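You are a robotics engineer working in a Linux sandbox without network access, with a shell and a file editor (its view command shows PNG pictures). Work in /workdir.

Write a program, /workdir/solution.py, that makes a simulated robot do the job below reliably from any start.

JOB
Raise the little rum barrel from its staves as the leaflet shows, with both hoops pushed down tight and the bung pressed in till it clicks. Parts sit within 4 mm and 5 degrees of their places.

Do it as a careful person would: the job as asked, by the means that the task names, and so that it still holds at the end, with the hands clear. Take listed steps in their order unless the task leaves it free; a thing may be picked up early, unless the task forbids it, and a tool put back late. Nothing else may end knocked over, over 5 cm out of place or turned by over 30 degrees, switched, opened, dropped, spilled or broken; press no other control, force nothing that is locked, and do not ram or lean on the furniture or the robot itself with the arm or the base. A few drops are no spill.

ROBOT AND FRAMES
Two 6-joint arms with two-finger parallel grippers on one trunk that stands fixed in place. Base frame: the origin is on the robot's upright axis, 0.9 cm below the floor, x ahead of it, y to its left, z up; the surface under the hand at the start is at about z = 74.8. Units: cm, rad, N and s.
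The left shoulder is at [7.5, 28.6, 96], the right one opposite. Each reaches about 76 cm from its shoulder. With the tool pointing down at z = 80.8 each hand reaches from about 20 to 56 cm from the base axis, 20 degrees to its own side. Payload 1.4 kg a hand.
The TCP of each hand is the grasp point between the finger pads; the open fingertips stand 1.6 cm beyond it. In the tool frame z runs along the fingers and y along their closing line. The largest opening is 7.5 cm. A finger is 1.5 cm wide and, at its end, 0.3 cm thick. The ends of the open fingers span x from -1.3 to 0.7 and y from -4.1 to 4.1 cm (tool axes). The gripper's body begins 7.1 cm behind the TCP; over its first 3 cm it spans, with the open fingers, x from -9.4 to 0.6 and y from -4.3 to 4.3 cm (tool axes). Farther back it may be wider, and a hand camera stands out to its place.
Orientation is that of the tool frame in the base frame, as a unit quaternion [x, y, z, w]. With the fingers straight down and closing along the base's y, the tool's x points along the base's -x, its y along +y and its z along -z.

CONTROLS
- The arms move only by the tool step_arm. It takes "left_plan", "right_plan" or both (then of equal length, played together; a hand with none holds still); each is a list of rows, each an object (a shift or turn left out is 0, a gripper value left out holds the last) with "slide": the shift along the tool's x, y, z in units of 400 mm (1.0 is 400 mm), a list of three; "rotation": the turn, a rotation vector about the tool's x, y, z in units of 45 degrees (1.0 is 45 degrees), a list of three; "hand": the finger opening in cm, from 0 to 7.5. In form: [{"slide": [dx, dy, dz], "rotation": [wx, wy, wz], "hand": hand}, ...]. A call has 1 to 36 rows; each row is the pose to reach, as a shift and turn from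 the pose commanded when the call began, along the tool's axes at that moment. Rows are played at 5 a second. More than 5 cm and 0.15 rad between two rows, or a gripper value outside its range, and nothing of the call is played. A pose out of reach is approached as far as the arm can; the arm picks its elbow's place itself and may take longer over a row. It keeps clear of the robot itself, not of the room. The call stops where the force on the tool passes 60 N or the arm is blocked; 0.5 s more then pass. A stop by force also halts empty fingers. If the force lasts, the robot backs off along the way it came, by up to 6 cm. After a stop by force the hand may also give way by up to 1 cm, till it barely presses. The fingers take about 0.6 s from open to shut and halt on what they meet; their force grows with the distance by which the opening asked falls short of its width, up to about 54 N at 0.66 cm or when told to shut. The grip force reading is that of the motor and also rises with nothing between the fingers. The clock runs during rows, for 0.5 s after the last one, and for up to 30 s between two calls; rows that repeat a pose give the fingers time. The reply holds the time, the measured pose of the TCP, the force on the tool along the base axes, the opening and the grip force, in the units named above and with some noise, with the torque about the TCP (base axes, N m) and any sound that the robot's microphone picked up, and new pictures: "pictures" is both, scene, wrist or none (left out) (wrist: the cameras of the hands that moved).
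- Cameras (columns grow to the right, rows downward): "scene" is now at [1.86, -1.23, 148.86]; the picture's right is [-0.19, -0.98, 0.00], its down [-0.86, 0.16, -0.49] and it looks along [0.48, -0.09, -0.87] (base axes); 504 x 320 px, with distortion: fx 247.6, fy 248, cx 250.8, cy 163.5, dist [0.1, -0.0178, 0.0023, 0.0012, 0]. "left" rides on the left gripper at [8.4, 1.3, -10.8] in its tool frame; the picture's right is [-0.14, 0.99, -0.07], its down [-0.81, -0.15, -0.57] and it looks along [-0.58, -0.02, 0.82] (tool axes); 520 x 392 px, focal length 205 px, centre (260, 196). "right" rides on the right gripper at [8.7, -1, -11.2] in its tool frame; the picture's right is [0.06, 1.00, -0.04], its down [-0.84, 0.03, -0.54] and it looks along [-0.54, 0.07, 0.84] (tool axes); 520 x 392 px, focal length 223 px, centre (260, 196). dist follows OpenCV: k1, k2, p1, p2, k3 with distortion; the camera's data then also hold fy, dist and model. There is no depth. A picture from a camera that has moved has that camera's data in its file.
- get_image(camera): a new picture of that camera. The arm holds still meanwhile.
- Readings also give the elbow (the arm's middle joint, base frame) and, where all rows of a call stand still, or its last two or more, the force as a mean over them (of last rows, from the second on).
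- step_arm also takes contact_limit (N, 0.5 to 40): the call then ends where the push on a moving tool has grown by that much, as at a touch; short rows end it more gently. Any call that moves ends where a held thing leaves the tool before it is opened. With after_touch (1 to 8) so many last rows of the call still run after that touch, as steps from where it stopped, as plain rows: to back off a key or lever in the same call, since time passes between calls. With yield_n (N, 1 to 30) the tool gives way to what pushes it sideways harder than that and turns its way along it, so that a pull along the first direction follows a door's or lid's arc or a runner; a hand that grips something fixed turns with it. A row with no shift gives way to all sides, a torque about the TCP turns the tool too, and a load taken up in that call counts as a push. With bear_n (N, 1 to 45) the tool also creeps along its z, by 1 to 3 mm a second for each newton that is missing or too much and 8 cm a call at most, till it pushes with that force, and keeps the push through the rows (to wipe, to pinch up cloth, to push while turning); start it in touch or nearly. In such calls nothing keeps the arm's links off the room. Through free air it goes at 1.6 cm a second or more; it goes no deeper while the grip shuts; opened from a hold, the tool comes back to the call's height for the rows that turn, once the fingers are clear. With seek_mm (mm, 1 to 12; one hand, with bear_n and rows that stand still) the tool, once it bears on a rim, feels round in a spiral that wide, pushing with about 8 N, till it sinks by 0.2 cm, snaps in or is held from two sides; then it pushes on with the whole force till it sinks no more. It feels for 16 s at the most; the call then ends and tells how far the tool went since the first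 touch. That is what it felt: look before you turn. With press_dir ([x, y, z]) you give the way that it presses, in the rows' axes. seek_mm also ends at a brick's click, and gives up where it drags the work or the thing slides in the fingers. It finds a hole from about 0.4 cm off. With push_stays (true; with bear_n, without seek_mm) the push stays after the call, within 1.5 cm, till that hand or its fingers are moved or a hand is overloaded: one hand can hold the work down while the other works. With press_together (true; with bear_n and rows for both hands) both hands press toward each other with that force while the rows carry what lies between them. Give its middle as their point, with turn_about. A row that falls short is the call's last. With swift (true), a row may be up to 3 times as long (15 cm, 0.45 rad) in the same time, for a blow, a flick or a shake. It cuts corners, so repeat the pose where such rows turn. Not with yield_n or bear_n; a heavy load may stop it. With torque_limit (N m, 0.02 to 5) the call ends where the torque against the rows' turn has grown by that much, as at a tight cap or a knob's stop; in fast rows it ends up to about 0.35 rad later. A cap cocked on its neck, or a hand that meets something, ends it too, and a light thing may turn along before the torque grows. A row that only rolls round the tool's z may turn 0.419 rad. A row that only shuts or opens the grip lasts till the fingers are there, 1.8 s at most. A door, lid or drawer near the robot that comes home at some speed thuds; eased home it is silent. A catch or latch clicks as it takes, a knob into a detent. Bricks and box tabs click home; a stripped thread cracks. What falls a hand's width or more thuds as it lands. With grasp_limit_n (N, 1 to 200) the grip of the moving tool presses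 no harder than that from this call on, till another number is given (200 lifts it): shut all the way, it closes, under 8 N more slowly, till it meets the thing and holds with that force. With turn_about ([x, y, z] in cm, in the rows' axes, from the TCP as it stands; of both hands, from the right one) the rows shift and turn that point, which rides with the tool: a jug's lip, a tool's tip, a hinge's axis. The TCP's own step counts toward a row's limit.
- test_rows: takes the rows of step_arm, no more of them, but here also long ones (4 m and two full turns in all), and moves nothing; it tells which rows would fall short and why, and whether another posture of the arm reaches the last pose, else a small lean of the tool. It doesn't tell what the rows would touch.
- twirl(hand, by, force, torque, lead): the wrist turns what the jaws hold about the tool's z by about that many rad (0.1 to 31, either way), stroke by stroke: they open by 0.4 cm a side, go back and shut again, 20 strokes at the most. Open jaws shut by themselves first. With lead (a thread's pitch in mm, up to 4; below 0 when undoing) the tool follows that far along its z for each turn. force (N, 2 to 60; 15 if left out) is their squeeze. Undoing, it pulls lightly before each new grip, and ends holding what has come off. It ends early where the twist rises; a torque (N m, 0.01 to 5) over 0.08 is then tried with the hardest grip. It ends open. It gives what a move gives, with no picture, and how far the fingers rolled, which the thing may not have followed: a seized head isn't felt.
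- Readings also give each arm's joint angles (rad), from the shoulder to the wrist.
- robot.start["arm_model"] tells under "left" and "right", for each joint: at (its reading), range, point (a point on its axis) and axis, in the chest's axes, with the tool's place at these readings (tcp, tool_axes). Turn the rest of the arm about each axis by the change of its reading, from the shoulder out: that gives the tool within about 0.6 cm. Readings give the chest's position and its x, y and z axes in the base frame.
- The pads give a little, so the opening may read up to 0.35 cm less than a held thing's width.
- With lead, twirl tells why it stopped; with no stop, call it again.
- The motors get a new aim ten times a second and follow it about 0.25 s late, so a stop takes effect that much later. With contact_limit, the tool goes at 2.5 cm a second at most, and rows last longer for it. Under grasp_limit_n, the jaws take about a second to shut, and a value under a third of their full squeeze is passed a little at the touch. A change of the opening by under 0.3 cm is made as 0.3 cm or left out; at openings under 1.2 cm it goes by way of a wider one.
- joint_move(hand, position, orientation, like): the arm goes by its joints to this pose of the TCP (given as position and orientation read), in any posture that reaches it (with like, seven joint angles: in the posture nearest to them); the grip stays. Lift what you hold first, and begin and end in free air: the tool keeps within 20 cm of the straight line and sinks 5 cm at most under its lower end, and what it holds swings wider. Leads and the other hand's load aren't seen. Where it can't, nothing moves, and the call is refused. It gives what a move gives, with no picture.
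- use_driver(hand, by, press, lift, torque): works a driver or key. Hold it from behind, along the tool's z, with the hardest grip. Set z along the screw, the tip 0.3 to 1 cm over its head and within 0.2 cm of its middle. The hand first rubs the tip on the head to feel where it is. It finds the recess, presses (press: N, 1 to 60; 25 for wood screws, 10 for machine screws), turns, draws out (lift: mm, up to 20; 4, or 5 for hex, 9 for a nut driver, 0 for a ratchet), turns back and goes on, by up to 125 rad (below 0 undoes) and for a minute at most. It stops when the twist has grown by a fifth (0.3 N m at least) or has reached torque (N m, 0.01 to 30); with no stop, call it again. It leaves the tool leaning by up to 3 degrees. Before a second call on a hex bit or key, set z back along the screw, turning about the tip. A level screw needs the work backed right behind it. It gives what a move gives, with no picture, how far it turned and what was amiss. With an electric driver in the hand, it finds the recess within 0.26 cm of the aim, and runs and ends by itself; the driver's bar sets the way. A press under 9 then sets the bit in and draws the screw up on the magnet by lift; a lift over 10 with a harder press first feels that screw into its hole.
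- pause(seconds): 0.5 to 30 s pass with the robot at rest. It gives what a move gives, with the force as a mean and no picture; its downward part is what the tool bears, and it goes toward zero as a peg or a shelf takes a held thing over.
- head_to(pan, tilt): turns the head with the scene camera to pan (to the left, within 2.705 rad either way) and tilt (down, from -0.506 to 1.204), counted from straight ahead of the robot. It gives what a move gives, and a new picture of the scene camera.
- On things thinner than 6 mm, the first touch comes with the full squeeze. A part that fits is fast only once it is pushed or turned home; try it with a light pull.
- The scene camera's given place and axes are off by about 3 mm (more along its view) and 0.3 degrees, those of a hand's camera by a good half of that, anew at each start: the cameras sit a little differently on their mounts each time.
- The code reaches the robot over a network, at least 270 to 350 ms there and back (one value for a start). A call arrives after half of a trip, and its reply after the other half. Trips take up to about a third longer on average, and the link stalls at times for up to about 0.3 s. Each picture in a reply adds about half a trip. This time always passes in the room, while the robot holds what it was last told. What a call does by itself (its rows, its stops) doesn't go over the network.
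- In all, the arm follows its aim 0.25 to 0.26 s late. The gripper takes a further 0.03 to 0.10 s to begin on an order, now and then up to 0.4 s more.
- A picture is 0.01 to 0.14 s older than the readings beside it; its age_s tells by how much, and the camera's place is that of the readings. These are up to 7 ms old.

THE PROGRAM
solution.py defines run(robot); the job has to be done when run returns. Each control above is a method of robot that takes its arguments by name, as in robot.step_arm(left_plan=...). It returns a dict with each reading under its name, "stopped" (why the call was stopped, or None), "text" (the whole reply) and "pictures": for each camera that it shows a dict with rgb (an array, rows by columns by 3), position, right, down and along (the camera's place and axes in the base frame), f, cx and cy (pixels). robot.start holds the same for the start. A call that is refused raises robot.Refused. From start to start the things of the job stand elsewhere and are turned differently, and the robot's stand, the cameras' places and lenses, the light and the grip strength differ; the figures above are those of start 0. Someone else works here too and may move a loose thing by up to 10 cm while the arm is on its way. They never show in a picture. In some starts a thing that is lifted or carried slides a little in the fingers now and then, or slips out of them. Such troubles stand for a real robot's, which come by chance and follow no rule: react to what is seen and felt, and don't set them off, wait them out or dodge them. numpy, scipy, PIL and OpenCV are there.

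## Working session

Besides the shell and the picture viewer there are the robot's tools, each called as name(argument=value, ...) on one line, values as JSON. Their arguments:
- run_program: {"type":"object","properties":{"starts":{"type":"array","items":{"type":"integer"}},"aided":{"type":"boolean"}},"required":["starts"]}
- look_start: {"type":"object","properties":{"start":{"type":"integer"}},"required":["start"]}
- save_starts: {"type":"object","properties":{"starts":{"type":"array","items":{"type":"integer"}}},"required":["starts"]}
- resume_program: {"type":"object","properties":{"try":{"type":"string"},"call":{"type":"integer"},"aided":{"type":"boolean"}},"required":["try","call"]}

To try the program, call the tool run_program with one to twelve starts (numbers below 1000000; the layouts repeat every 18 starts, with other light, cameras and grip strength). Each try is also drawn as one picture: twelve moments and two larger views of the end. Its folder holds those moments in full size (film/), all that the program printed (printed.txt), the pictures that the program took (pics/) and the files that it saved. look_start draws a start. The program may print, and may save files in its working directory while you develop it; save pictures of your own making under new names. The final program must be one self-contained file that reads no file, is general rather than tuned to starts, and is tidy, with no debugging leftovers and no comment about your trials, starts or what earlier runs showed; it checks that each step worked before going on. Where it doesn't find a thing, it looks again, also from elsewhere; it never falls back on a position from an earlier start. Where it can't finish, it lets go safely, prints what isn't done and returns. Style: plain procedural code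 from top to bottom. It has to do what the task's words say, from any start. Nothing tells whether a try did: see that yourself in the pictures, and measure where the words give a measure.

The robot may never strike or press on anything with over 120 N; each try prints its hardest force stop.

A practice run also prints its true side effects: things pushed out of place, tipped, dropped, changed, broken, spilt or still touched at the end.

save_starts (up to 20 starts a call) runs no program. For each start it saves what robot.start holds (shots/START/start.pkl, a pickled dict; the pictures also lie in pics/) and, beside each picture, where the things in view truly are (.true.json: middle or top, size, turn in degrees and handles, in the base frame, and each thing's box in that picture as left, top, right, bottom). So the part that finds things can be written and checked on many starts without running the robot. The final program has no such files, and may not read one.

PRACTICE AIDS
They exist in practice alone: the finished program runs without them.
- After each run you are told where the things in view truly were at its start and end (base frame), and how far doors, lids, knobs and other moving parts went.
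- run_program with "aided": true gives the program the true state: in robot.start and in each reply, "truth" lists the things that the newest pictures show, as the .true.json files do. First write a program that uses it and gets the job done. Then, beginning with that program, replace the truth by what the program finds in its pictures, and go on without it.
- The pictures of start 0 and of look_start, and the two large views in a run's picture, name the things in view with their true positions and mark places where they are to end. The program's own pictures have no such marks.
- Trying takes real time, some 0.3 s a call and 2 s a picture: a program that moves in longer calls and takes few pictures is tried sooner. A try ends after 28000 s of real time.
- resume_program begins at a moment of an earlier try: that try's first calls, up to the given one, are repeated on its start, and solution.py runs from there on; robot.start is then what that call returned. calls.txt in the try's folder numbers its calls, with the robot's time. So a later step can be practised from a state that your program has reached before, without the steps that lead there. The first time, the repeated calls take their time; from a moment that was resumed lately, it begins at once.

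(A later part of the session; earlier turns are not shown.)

```bash
cd /workdir && cat src/9_job.py
```

```text
# ---------------------------------------------------------------- the job

SURVEY = np.array([[0.89, -0.14, 1.63, 1.3, 1.6, 0.88], [-0.44, -0.21, 2.13, 1.01, 0.9, 1.86], [-0.42, -0.06, 1.89, 1.3, 1.41, -0.33],
                   [0.9, 0.15, 1.86, 0.75, 2.32, -1.83], [0.64, 0.74, 0.84, 1.3, 1.79, -1.89], [0.05, 0.47, 1.28, 1.42, 1.98, -1.83],
                   [-0.31, 0.28, 1.4, 1.13, 1.53, -1.88], [-0.47, -0.24, 1.88, 0.93, 1.57, -1.68]])
MOST_TROUBLES = 11
BARREL_TOP = GROOVE_HEIGHT + 2 * STAVE_END
SEAT_HEIGHTS = {"wide hoop": 12.8, "head": 16.35, "small hoop": 16.39, "bung": 17.28}
PRESSED_AT = {"wide hoop": (6.35, 1.76), "head": (3.0, 0.78), "small hoop": (5.45, 1.48), "bung": (0, 2.8)}     # radius, height
FLEX = 0.03       # how far the fingertips give unknown to the motors, in cm per N
SPIRAL = spin(EZ, np.arange(19) * 1.1) @ shift(np.r_[np.linspace(0, 0.4, 18), 0]) @ spin(EZ, np.arange(19) * -1.1)


def get_bearings(w):
    views = []
    for hand in HANDS:
        set_command(w, hand, tool_pose(hand, PARKED))
    for hand in HANDS:
        for q in [*SURVEY, PARKED]:
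            if set_command(w, hand, tool_pose(hand, q)):
                views.append(picture(w, hand))
    calibrate(w, views)
    find_table(w, views)
    find_size(w, views)
    find_things(w, views, KINDS)
    take_stock(w, views)
    dev_look(w, views)  # DEV
    say("stock", " ".join("%s:%s" % (t["kind"][:4], "LOST" if t["T"] is None else "%d" % (100 * t["support"])) for t in w["things"]))  # DEV


def look_around(w):
    """Looks over the table from fresh places, also at where missing things last were."""
    views = []
    missing = [thing["was"][:3, 3] for thing in w["things"] if thing["T"] is None and "was" in thing]
    for hand in HANDS:
        if w["arms"][hand]["held"]:
            continue
        scene, tour = scene_for(w, hand, 0), list((SURVEY + w["dice"].normal(0, 0.04, SURVEY.shape)))
        for point in missing[:2]:
            q, cameras = viewpoints(w, hand, np.r_[point[:2], w["table"]], (34, 40), (0.9, 1.2))
            high = tool_pose(hand, q)[:, 2, 3] > w["table"] + 20
            tour += [first_clear(w, scene, q[high], cameras[high, :3, 3] @ way, 3) for way in (EX, -EX + EY, -EX - EY)]
        for q in tour:
            if q is not None and clearance(scene, q)[0] > 2.5 and attempt(w, travel, hand, q, 0):
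                views.append(picture(w, hand))
        park(w, hand)
    take_stock(w, views)
    for thing in w["things"]:
        thing["sought"] += 1
    dev_look(w, views)  # DEV
    say("stock", " ".join("%s:%s" % (t["kind"][:4], "LOST" if t["T"] is None else "%d" % (100 * t["support"])) for t in w["things"]))  # DEV
    if the(w, "foot")["T"] is None:
        raise RuntimeError("no foot was found")
    note_seats(w)


def site_costs(w, sites):
    """For each of these sites of the foot: how awkward its farthest slot and the barrel's top are for the hands."""
    grips = grips_for(w, "oak stave")
    tools = stave_seat(w, np.arange(0, 8, 0.5), 4.5, 1.5)[:, None] @ grips["T"][by_upper_end(grips) & (grips["slide"] == 0)]
    tools = shift(*sites.T, w["table"])[:, None, None] @ tools
    room = np.max([postures(w, hand, tools)[1] for hand in HANDS], (0, 3)).min(1)
    return 1.2 / room.clip(0.01) + 0.1 * norm(sites - [38, 0]) + 0.6 * (sites[:, 0] - 43).clip(0)


def slide_foot(w, site, turns):
    """Slides the foot by its band along the table to a site, and turns it by one of these angles on the way."""
    foot, grips, options = the(w, "foot"), grips_for(w, "foot"), []
    shares = np.linspace(0, 1, 8)
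    ways = shift(*np.outer(site - foot["T"][:2, 3], shares))[:, None] @ foot["T"] @ spin(EZ, np.outer(shares, turns))
    for hand in HANDS:
        q, room = postures(w, hand, ways[:, None] @ grips["T"][:, None])
        room = room[1:].min(0) * (abs(np.diff(q, axis=0)).max((0, -1)) < 0.5)
        onward = np.where(room.max(1) > 0.03, 0.1 / room.max(1).clip(0.03), np.inf)
        scene = scene_for(w, hand, 1.5, [foot], alone=True)
        for stage in q[1::2, np.arange(len(room)), room.argmax(1)]:
            onward = with_air(scene, stage, onward, 0.3)
        costs, openings = taking_costs(w, hand, foot, grips, onward)
        options.append((costs.min(), hand, costs.argmin(), openings[costs.argmin()], room[costs.argmin()].argmax()))
    cost, hand, number, opening, turn = min(options)
    say("slide foot", foot["T"][:2, 3], site, turns[turn], hand, cost)  # DEV
    if np.isinf(cost):
        free_up(w, foot, site)
        raise RuntimeError("no hand could slide the foot")
    foot["missed"].append(foot["T"] @ grips["T"][number])
    approach(w, hand, foot, grips["T"][number], opening)
    close_on(w, hand, foot, grips, number)
    try:
        glide(w, hand, *shift(0, 0, 0.2) @ ways[:, turn] @ inverse(w["arms"][hand]["grip"]), step=0.4)
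        steer(w, hand, {"T": pose()}, ways[-1, turn], [hand], 0.7, 2, 2)
    finally:
        if holder(w, foot):
            let_go(w, hand, 1.5)
    look(w, hand, reaches=(12, 7, 4, 2))
    park(w, hand)
    confirm(w, foot)


def place_foot(w):
    """Stands the foot where the hands reach all round it, with nothing lying on it."""
    foot, sites = the(w, "foot"), np.transpose(grid(np.arange(30, 50.1, 1.0), np.arange(-16, 16.1, 1.0)))
    awkward = site_costs(w, sites) + 99 * (inside_table(w, sites) < 10)
    for _ in range(10):
        others, here = known(w, foot), foot["T"][:2, 3]
        gaps = np.array([plan_of(w, [other]).query(np.linspace(here, sites, 6))[0] - 8.3 * w["size"] for other in others])
        on_it = gaps[:, 0, 0] < [-1.8 if hull(w, other)[:, 2].max() < w["table"] + 3.5 else -0.3 for other in others]
        met = (gaps[:, -1] < 0.7) | (gaps.min(1) < np.minimum(gaps[:, 0] - 0.15, 0.4))
        bother = np.array([1.5 + 3 * upright(other, other["T"]) if other["kind"] in PARTS else 99 for other in others])
        costs = awkward + bother @ met + 0.2 * (2.5 - gaps[:, -1]).clip(0, 1.8).sum(0)
        moving = costs.min() < site_costs(w, here[None])[0] - 1.3
        site = sites[costs.argmin()] if moving else here
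        in_way = [other for other, hit in zip(others, on_it | moving & met[:, costs.argmin()]) if hit and other["kind"] in PARTS]
        say("site", site, [t["kind"] for t in in_way])  # DEV
        if in_way:
            move_part(w, in_way, site)
        elif moving:
            slide_foot(w, site, np.linspace(-0.9, 0.9, 7))
        else:
            return
    raise RuntimeError("no room for the foot")


def move_part(w, things, site):
    """Lays the handiest of these parts aside. Where it can't be taken yet, does one thing toward that."""
    thing = min(things, key=lambda thing: len(burden(w, thing)) * 99 + min(ease_of_taking(w, thing), 50))
    if at_hand(w, thing):
        set_down(w, thing, free_places(w, thing, site))
    elif not free_up(w, thing, site):
        raise RuntimeError("no way to get at the %s" % thing["kind"])


def gather_parts(w):
    """Brings nearer the parts that no hand could take with the barrel standing in the way."""
    while w["gathered"] < 6:
        foot = the(w, "foot")["T"]
        later = w | {"things": w["things"] + [{"kind": "tap stave", "T": foot @ stave_seat(w, slot, out=0.5)} for slot in range(8)]}
        hard = [thing for thing in loose(w, *PARTS) if ease_of_taking(later, thing, neighbours(w, thing)) > 9]
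        if not hard:
            return
        w["gathered"] += 1
        move_part(w, hard, foot[:2, 3])


def band_view(w, slot):
    """A low, close picture of the foot's band at this slot, if a hand can take one."""
    frame = the(w, "foot")["T"] @ spin(EZ, slot * EIGHTH) @ shift(6 * w["size"], 0, 3.5 * w["size"])
    point, options = frame[:3, 3], []
    for hand in HANDS:
        scene = scene_for(w, hand, 0, alone=True)
        q, cameras = viewpoints(w, hand, point, (13, 15, 18, 22), (0.2, 0.35, 0.5, 0.65))
        sight = cameras[:, :3, 3] - point
        cost = norm(sight) / 15 - 3 * unit(sight) @ frame[:3, 0] + w["dice"].uniform(0, 0.2, len(q))
        cost += sum(np.isfinite(scene["points"].query(point + far * unit(sight), distance_upper_bound=0.8)[0]) for far in range(3, 13))
        best = first_clear(w, scene, q, cost, 2)
        if best is not None:
            options.append((cost[norm(q - best).argmin()], hand, best))
    cost, hand, q = min(options, key=lambda option: option[0], default=(np.inf, None, None))
    say("band view", slot, cost, hand)  # DEV
    if cost > 0.5:
        return []
    park(w, OTHER[hand])
    travel(w, hand, q, 0)
    views = look(w, hand, reaches=(12, 7, 4, 2))
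    confirm(w, the(w, "foot"))
    return views


def rivet_scores(w, view):
    """For each half degree round the foot: how clearly the view shows two bright dots side by side on its band."""
    bearing, z = np.meshgrid(np.radians(np.arange(0, 360, 0.5)), np.arange(3.1, 4.3, 0.05))
    radius, foot = np.interp(z, [GROOVE_HEIGHT, BAND_HEIGHT], [5.72, 6.29]), the(w, "foot")["T"]
    points = w["size"] * np.stack([radius * np.cos(bearing), radius * np.sin(bearing), z], -1)
    ahead = apply(inverse(view["T"]) @ foot @ spin(EZ, -yaw_of(foot)), points)
    spots = pixels(view, ahead)
    depth, _ = first_hits(view, faces_in_view(w, view, known(w)), spots[::7].reshape(-1, 2))
    seen = (depth.reshape(4, -1) > ahead[::7, :, 2] - 0.4).all(0) & sample(view["clear"], spots).all(0)
    band = gaussian_filter(tones(sample(view["smooth"], spots))[..., 0], 1.5, mode=("nearest", "wrap"))
    around = [np.roll(band, np.round(7 * way[:2]).astype(int), (0, 1)) for way in spin(EZ, np.arange(8) * EIGHTH)[:, 0]]
    dots = (band - np.sort(around, 0)[-3])[7:-7]
    pairs = np.minimum(np.roll(dots, 7, 1), np.roll(dots, -8, 1)).max(0) * minimum_filter1d(seen, 45, mode="wrap")
    return np.clip(pairs - 0.02, 0, 0.2)


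def find_rivets(w):
    """Counts the foot's slots from the one over the rivets of its band. Where they can't be seen, turns the foot."""
    foot, scores = the(w, "foot"), np.zeros(720)
    for slot in range(8):
        for view in band_view(w, slot) if scores.max() < 0.14 else ():
            scores += gaussian_filter(rivet_scores(w, view), 2, mode="wrap")
    say("rivets", scores.max() * 100, 100 * np.roll(scores, 30 - scores.argmax())[60:].max())  # DEV
    if scores.max() < 0.015 + 2 * np.roll(scores, 30 - scores.argmax())[60:].max():
        if not burden(w, foot):
            slide_foot(w, foot["T"][:2, 3], [1.3, 1.6, 1.9])
        raise RuntimeError("the foot's rivets were not to be seen")
    foot["T"] = foot["T"] @ spin(EZ, np.radians(scores.argmax() / 2) - yaw_of(foot["T"]))
    say("rivets off by", [(t['yaw'] - 90 - np.degrees(yaw_of(foot["T"])) + 180) % 360 - 180 for t in DEV["truth"] if t["name"] == "barrel foot"])  # DEV
    foot["seat"] = "foot"
    note_seats(w)


def ready_foot(w):
    lay_aside(w)
    place_foot(w)
    gather_parts(w)
    find_rivets(w)


def note_seats(w):
    """Notes which staves stand in which slots of the foot. A foot that was lost takes its turn from the tap stave in it."""
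    foot = the(w, "foot")
    for thing in sorted(known(w), key=lambda thing: thing["kind"] != "tap stave"):
        if upright(thing, thing["T"]) and not holder(w, thing):
            marks = w["size"] * LEADING_POINTS[thing["kind"]]
            leading = thing["kind"] == "tap stave" and foot["seat"] is None
            x, y = (inverse(foot["T"]) @ thing["T"])[:2, 3]
            seats = foot["T"] @ stave_seat(w, np.array([np.arctan2(y, x) / EIGHTH]) if leading else np.arange(8))
            miss = norm(apply(seats, marks) - apply(thing["T"], marks)).max(1)
            thing["seat"] = int(miss.argmin()) if miss.min() < 0.65 and thing["T"][2, 2] > 0.97 else None
            if leading and thing["seat"] == 0:
                foot.update(T=foot["T"] @ spin(EZ, np.arctan2(y, x)), seat="foot")


def stave_seat(w, slot, height=0.0, out=0.0, lean=0.0, aside=0.0):
    """In the foot's frame: a stave in its slot, or with its lower end so far from there."""
    heel = w["size"] * np.array([-1.1, 0, -STAVE_END])
    return (spin(EZ, slot * EIGHTH) @ shift(w["size"] * STAVE_RADIUS + heel[0] + out, aside, w["size"] * GROOVE_HEIGHT + height)
            @ spin(EY, lean) @ shift(*-heel))


def take_posts(w, hand, first, last, point, facing, opening=None):
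    """Takes a hand to the first of the poses that it is to work in, and the other to watch the point; all in the foot's frame."""
    foot = the(w, "foot")
    working = joints_for(hand, foot["T"] @ np.array([first, last]))
    park(w, OTHER[hand])
    travel(w, hand, working[0], opening)
    watch(w, OTHER[hand], apply(foot["T"], point), working, foot["T"][:3, :3] @ facing)
    views = look(w, *HANDS, reaches=(12, 7, 4, 2))
    confirm(w, foot)
    return views


def bring(w, things, places, point, facing=0 * EX):
    """Holds one of these like things over one of these places in the foot's frame. Gives hand, thing and place."""
    hand, number = fetch(w, things, the(w, "foot")["T"] @ places)
    thing, in_hand = w["arms"][hand]["held"], w["arms"][hand]["grip"]
    views = take_posts(w, hand, hovering(thing, places[number]) @ inverse(in_hand), places[number] @ inverse(in_hand), point, facing)
    if thing["support"] < 0.7:
        views = relocate(w, thing, slipped(w, thing), *HANDS)
    confirm(w, thing)
    if study_staves(w, views, [thing]):
        raise RuntimeError("the stave in hand is the wrong one or the wrong way round")
    snap(w, "over")  # DEV
    return hand, thing, places[number]


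def raise_stave(w, slot):
    foot, seat = the(w, "foot"), stave_seat(w, slot)
    things = loose(w, STAVES[slot == 0])
    astray = [thing for thing in things if norm(thing["T"][:2, 3] - foot["T"][:2, 3]) < 8 or holder(w, thing)]
    hand, thing, _ = bring(w, astray or things, seat[None], apply(seat, -3 * EZ), seat[:3, 0])
    steer(w, hand, foot, stave_seat(w, slot, 3.6, 1.0, 0.04), HANDS, 0.2)
    steer(w, hand, foot, stave_seat(w, slot, 3.3, 0.25, 0.04), HANDS, 0.12)
    steer(w, hand, foot, stave_seat(w, slot, 1.7, 0.08, 0.03), HANDS, 0.1)
    steer(w, hand, foot, stave_seat(w, slot, 0.7, 0.0, 0.02), HANDS, 0.15, 2, 1.2)
    steer(w, hand, foot, stave_seat(w, slot, -0.2, -0.05, 0.01), HANDS, 0.3, 2, 2)
    for push in (2, 3, 5):
        if (inverse(foot["T"] @ seat) @ thing["T"])[2, 3] > 0.35:
            say("wiggle", (inverse(foot["T"] @ seat) @ thing["T"])[2, 3])  # DEV
            work_in(w, hand, -push * EZ, *seat @ SPIRAL)
    let_go(w, hand)
    look(w, *HANDS)
    say("seated", slot, difference(inverse(foot["T"] @ stave_seat(w, slot)) @ thing["T"], pose()) * [57, 57, 57, 1, 1, 1], thing["support"])  # DEV
    confirm(w, thing)
    note_seats(w)
    if thing["seat"] != slot:
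        raise RuntimeError("the %s does not stand in its slot" % thing["kind"])


def seat_of(w, kind, rise=0.0, yaw=0.0):
    """In the foot's frame: a hoop, the head or the bung in its place, or so far above it."""
    return shift(0, 0, w["size"] * SEAT_HEIGHTS[kind] + rise) @ spin(EZ, yaw)


def off_seat(w, thing):
    """How far a hoop, the head or the bung is above its place, how far beside it, and how much it is tilted."""
    T = inverse(the(w, "foot")["T"] @ seat_of(w, thing["kind"])) @ thing["T"]
    say("  off seat", thing["kind"], T[2, 3], T[:2, 3], np.degrees(T[:2, 2]), thing["support"])  # DEV
    return T[2, 3], norm(T[:2, 3]), norm(T[:2, 2])


def on_the_way_down(w, kind, height, T):
    """Poses, level, tilted or cocked and turned as this one, of a part between its place on the barrel and this height above it."""
    foot = the(w, "foot")["T"]
    stage, bearing = grid(np.arange(6), np.arange(0, 6.2, 1.05))
    rise = height * np.array([0, 0.25, 0.5, 0.75, 1, 0.25])[stage]
    tilt = np.where(stage < 5, np.minimum(rise, height - rise) / 6, 0.28)
    poses = foot @ seat_of(w, kind, rise, bearing) @ spin(EY, tilt) @ spin(EZ, yaw_of(inverse(foot) @ T) - bearing)
    return poses[(tilt > 0) | (bearing == 0)]


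def find_on_barrel(w, thing):
    """Finds a part that may have sunk or tilted on its way down to its place."""
    relocate(w, thing, [thing["T"], *on_the_way_down(w, thing["kind"], off_seat(w, thing)[0], thing["T"])], *HANDS)
    confirm(w, thing, 0.45 if thing["kind"] in HOOPS else 0.35)


def plan_press(w, thing, pressed, berth):
    """The hand and its pose, in the foot's frame, for pressing a part where it stands high, away from the sides just pressed.
    Near the staves' tops the fingers keep further out by the berth. The bung gets the tips' corner, with the wrist above it."""
    foot, (radius, height) = the(w, "foot")["T"], w["size"] * np.array(PRESSED_AT[thing["kind"]])
    bearing, lean, slant, yaw = grid(np.arange(0, 6.2, 0.26), [-0.1, 0, 0.1, 0.2], np.arange(-0.45, 0.5, 0.15), np.arange(-0.9, 1, 0.3))
    out = spin(EZ, bearing)[:, :3, 0]
    now = inverse(foot) @ thing["T"]
    spots = now[:3, 3] + height * now[:3, 2] + radius * (out - np.outer(out @ now[:3, 2], now[:3, 2]))
    spots += out * np.interp(w["size"] * BARREL_TOP - spots[:, 2:], [0.8, 2.3], [berth, 0])
    tools = shift(*spots.T) @ spin(EZ, bearing) @ spin(EY, np.pi + lean) @ spin(EX, slant) @ spin(EZ, yaw)
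    if thing["kind"] == "bung":
        tools = shift(*w["dice"].normal(0, 0.1 * len(pressed), 2)) @ tools @ spin(EY, -0.24) @ shift(-0.55)
    tools = tools @ shift(0, 0, -FINGERTIP)
    used = sum(weight * out @ side for weight, side in zip((0.6, 0.4), pressed[::-1]))
    own = 3 * abs(lean - 0.03) + 4 * slant ** 2 + 0.7 * yaw ** 2 + (used - 5 * spots[:, 2]) / (np.ptp(spots[:, 2]) + 0.4)
    options = []
    for hand in HANDS:
        costs, q = reach_costs(w, hand, 0.06, *(foot @ shift(0, 0, up) @ tools for up in (0, -1.5, 3)))
        costs = with_air(scene_for(w, hand, 0, [thing], alone=True), q, costs + own, -0.6)
        options.append((costs.min(), hand, tools[costs.argmin()], out[costs.argmin()]))
    cost, *plan = min(options, key=lambda option: option[0])
    if np.isinf(cost):
        raise RuntimeError("no hand can press on the %s" % thing["kind"])
    return plan


def press(w, thing, force, pressed, berth=0.0):
    """Presses a part down with the shut fingertips, and notes the side. Gives how far short of its place the tips stayed."""
    foot = the(w, "foot")
    hand, place, side = plan_press(w, thing, pressed, berth)
    say("press", thing["kind"], hand, foot["T"][:3, :3] @ side, (foot["T"] @ place)[:3, 2], berth)  # DEV
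    pressed.append(side)
    take_posts(w, hand, shift(0, 0, 3) @ place, place, place[:3, 3] * [0.5, 0.5, 1] - 2 * EZ, side, 0)
    steer(w, hand, foot, shift(0, 0, 1.8) @ place, HANDS, 0.25, 2)
    steer(w, hand, foot, shift(0, 0, 0.7) @ place, HANDS, 0.15, 3, 1)
    glide(w, hand, foot["T"] @ shift(0, 0, -0.3) @ place, step=0.3)
    for push in (2, 4, 6, 9, *range(force % 6 + 12, force + 1, 6)):
        push_down(w, hand, foot["T"] @ place, push)
        tip = apply(inverse(foot["T"] @ seat_of(w, thing["kind"])) @ tool(w, hand), FINGERTIP * EZ)
        short = tip[2] - w["size"] * PRESSED_AT[thing["kind"]][1] + FLEX * push
        say("  tip", push, norm(tip[:2]), short)  # DEV
        if short < -0.7 or w["clicked"] and thing["kind"] == "bung":
            break
    ease_off(w, hand)
    glide(w, hand, shift(0, 0, 4) @ tool(w, hand))
    find_on_barrel(w, thing)
    return short


def high_side(w, thing):
    """How far the highest side of a hoop or of the head is above its place."""
    rise, _, tilt = off_seat(w, thing)
    return rise + tilt * PRESSED_AT[thing["kind"]][0]


def riding(w, hoop):
    """Whether a side of the hoop rests on the staves' tops."""
    return high_side(w, hoop) > w["size"] * (BARREL_TOP - SEAT_HEIGHTS[hoop["kind"]]) - 0.15


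def fit_hoop(w, kind):
    """Lays a hoop over the staves and drives it down, side after side."""
    foot, thing, pressed, berth = the(w, "foot"), the(w, kind), [], 0.35 * (kind == "wide hoop")
    if holder(w, thing) or off_seat(w, thing)[1] > 1.5 or riding(w, thing) and at_hand(w, thing):
        hand, _, place = bring(w, [thing], shift(0, 0, w["size"] * BARREL_TOP - 0.5) @ spin(EZ, np.arange(0, 6.2, 0.26)), BARREL_TOP * EZ)
        for height, within in ((1.6, 0.3), (0.8, 0.12), (0.3, 0.3), (0, 0.4)):
            steer(w, hand, foot, shift(0, 0, height) @ place, HANDS, within, 3)
        let_go(w, hand)
        find_on_barrel(w, thing)
        snap(w, "laid on")  # DEV
    while len(pressed) < 3 or high_side(w, thing) > 0.3:
        if len(pressed) >= (3 if riding(w, thing) else 10):
            raise RuntimeError("the %s would not go down" % kind)
        before = high_side(w, thing)
        short = press(w, thing, 25 if len(pressed) < 4 else 38, pressed, berth)
        if high_side(w, thing) > max(before - 0.4, 1.5):
            berth += 0.15 if short > 2.8 else -0.1
        snap(w, "pressed")  # DEV
    thing["seat"] = kind


def work_in(w, hand, push, *places):
    """Moves what the hand holds over these places while it pushes so, all in the foot's frame, and looks."""
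    foot = the(w, "foot")["T"]
    bear(w, hand, foot[:3, :3] @ push, *foot @ places @ inverse(w["arms"][hand]["grip"]))
    check_hold(w, hand)
    look(w, *HANDS)
    w["arms"][hand]["held"]["kind"] in STAVES or off_seat(w, w["arms"][hand]["held"])  # DEV


def fit_head(w):
    """Dips one edge of the head between the staves, slides it home against them, and levels it onto their ledge."""
    foot, thing, pressed = the(w, "foot"), the(w, "head"), []
    if holder(w, thing) or abs(off_seat(w, thing)[0]) > 0.9:
        hand, _, seat = bring(w, [thing], seat_of(w, "head", 0, np.arange(8) * EIGHTH), BARREL_TOP * EZ)
        steer(w, hand, foot, seat @ shift(-0.6, 0, 2.7) @ spin(EY, HEAD_DIP), HANDS, 0.15, 3)
        steer(w, hand, foot, seat @ shift(-0.6, 0, 1.9) @ spin(EY, HEAD_DIP), HANDS, 0.25, 2)
        work_in(w, hand, -3 * EZ, seat @ shift(-0.6) @ spin(EY, HEAD_DIP))
        wiggle = shift(0, 0.3 * np.array([0, 1, -1, 1, -1, 0])) @ spin(EZ, 0.04 * np.array([0, 1, 1, -1, -1, 0]))
        for tilt in (HEAD_DIP, 0.12, 0.05, 0):
            work_in(w, hand, 7 * tilt * seat[:3, 0] - 4 * EZ, *seat @ shift(2 * tilt) @ wiggle @ spin(EY, tilt))
        for push in (6, 9, 12):
            if off_seat(w, thing)[0] > 0.3:
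                work_in(w, hand, -push * EZ, *seat @ SPIRAL)
        work_in(w, hand, -EZ, seat)
        let_go(w, hand)
        find_on_barrel(w, thing)
    for _ in range(3):
        rise, aside, tilt = off_seat(w, thing)
        if rise + 4 * tilt < 0.35 and aside < 0.5:
            thing["seat"] = "head"
            return
        press(w, thing, 15, pressed)
    raise RuntimeError("the head would not go in")


def insert_bung(w):
    """Feels the bung into the head's hole, and pushes it in as far as the fingers can follow."""
    foot, thing = the(w, "foot"), the(w, "bung")
    hand, _, seat = bring(w, [thing], seat_of(w, "bung", 1.0, np.arange(0, 6.2, 0.26)), BARREL_TOP * EZ)
    for height, within in ((1.4, 0.2), (0.6, 0.08), (0.2, 0.2)):
        seat[:2, 3] = apply(inverse(foot["T"]) @ the(w, "head")["T"], 2.2 * EZ)[:2]
        steer(w, hand, foot, shift(0, 0, height) @ seat, HANDS, within, 3)
    w["clicked"] = False
    for push in (3, 4, 6, 8):
        work_in(w, hand, -push * EZ, *seat @ SPIRAL[:1 if push == 3 else None])
        if off_seat(w, thing)[0] < 1.2 * w["size"] and norm((inverse(foot["T"] @ seat) @ thing["T"])[:2, 3]) < 0.25:
            break
    else:
        raise RuntimeError("the bung did not find its hole")
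    snap(w, "bung in")  # DEV
    place = foot["T"] @ seat @ inverse(w["arms"][hand]["grip"])
    for push in (9, 13, 17, 21):
        if not w["clicked"]:
            push_down(w, hand, place, push)
    let_go(w, hand)
    find_on_barrel(w, thing)


def fit_bung(w):
    thing, pressed = the(w, "bung"), []
    if holder(w, thing) or max(off_seat(w, thing) * np.array([0.8, 2, 5])) > 1:
        insert_bung(w)
    while not w["clicked"] or off_seat(w, thing)[0] > 0.45:
        if len(pressed) == 3:
            raise RuntimeError("the bung did not click home")
        press(w, thing, 50, pressed)
    thing["seat"] = "bung"


def withdraw(w, hand):
    """Backs the hand off the straight way that gives it the most air, and parks it."""
    if w["arms"][hand]["push"].any():
        ease_off(w, hand)
    scene, start = scene_for(w, hand), tool(w, hand)
    if clearance(scene, joints(w, hand))[0] < 1:
        ways = unit(np.array([EZ, -start[:3, 2], EZ - start[:3, 2], EZ - EX]))
        q, room = postures(w, hand, shift(*np.transpose(np.arange(1, 6)[:, None, None] * ways)) @ start)
        air = np.where(room.min(1) > 0, clearance(scene, q).reshape(room.shape).clip(max=1).sum(1), -99)
        glide(w, hand, shift(*5 * ways[air.argmax()]) @ start)
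    park(w, hand)


def lay_aside(w, keep=(), anyhow=False):
    """Empties the hands of all but these things; anyhow, as they hang in the fingers."""
    for arm in w["arms"].values():
        if arm["held"] and not any(arm["held"] is thing for thing in keep):
            turn = (spin(EY, np.pi - 0.5) @ arm["grip"])[:3, :3] if anyhow else None
            set_down(w, arm["held"], free_places(w, arm["held"], site_of(w), turn))


def recover(w, kind, troubles):
    """Before a step that needs such a part: clears the hands away, and looks for what is missing or may have moved."""
    for hand in sorted(HANDS, key=lambda hand: bool(w["arms"][hand]["held"])):
        withdraw(w, hand)
    if troubles % 3 == 0 < troubles:
        lay_aside(w, (), troubles > 3)
    unsought = any(thing["T"] is None and thing["sought"] < 2 for thing in w["things"])
    if unsought or troubles % 2 == 0 < troubles or the(w, "foot")["T"] is None or not loose(w, kind):
        look_around(w)
    if not loose(w, kind) and steps_left(w)[0][1] == kind:
        raise RuntimeError("no %s was found" % kind)


def steps_left(w):
    """The steps still to do, in the leaflet's order: what each is called, the part that it needs, and how it is done."""
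    steps = {"foot": ("foot", "foot", ready_foot)}
    steps |= {slot: ("stave %d" % (slot + 1), STAVES[slot == 0], raise_stave, slot) for slot in range(8)}
    for kind, *how in (("wide hoop", fit_hoop, "wide hoop"), ("head", fit_head), ("small hoop", fit_hoop, "small hoop"), ("bung", fit_bung)):
        steps[kind] = (kind, kind, *how)
    return [step for seat, step in steps.items() if not any(thing["seat"] == seat for thing in w["things"])]


def attempt(w, step, *details):
    """Tells whether the step went through without a trouble."""
    try:
        step(w, *details)
    except Exception as trouble:
        say(traceback.format_exc()) if not isinstance(trouble, RuntimeError) else 0  # DEV
        say("TROUBLE", trouble, traceback.format_exc().count("File"), [l.split()[-1] for l in traceback.format_exc().split("\n") if "File" in l])  # DEV
        print("Trouble:", trouble)
        return False
    return True


def build(w):
    """Does the steps in their order. A step that runs into trouble is begun anew from what is then seen."""
    troubles = 0
    for _ in range(80):
        if not steps_left(w) or troubles > MOST_TROUBLES:
            return
        name, kind, *how = steps_left(w)[0]
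        snap(w, "step " + name)  # DEV
        if attempt(w, recover, kind, troubles) and (steps_left(w)[0][0] != name or attempt(w, *how)):
            troubles = 0
        else:
            troubles += 1


def run(robot):
    w = new_world(robot)
    if any(attempt(w, get_bearings) for _ in range(3)):
        build(w)
        any(attempt(w, lay_aside, (), number > 0) for number in range(4))
        for hand in HANDS * 2:
            attempt(w, withdraw, hand)
    if steps_left(w):
        print("Not done:", ", ".join(step[0] for step in steps_left(w)))
```

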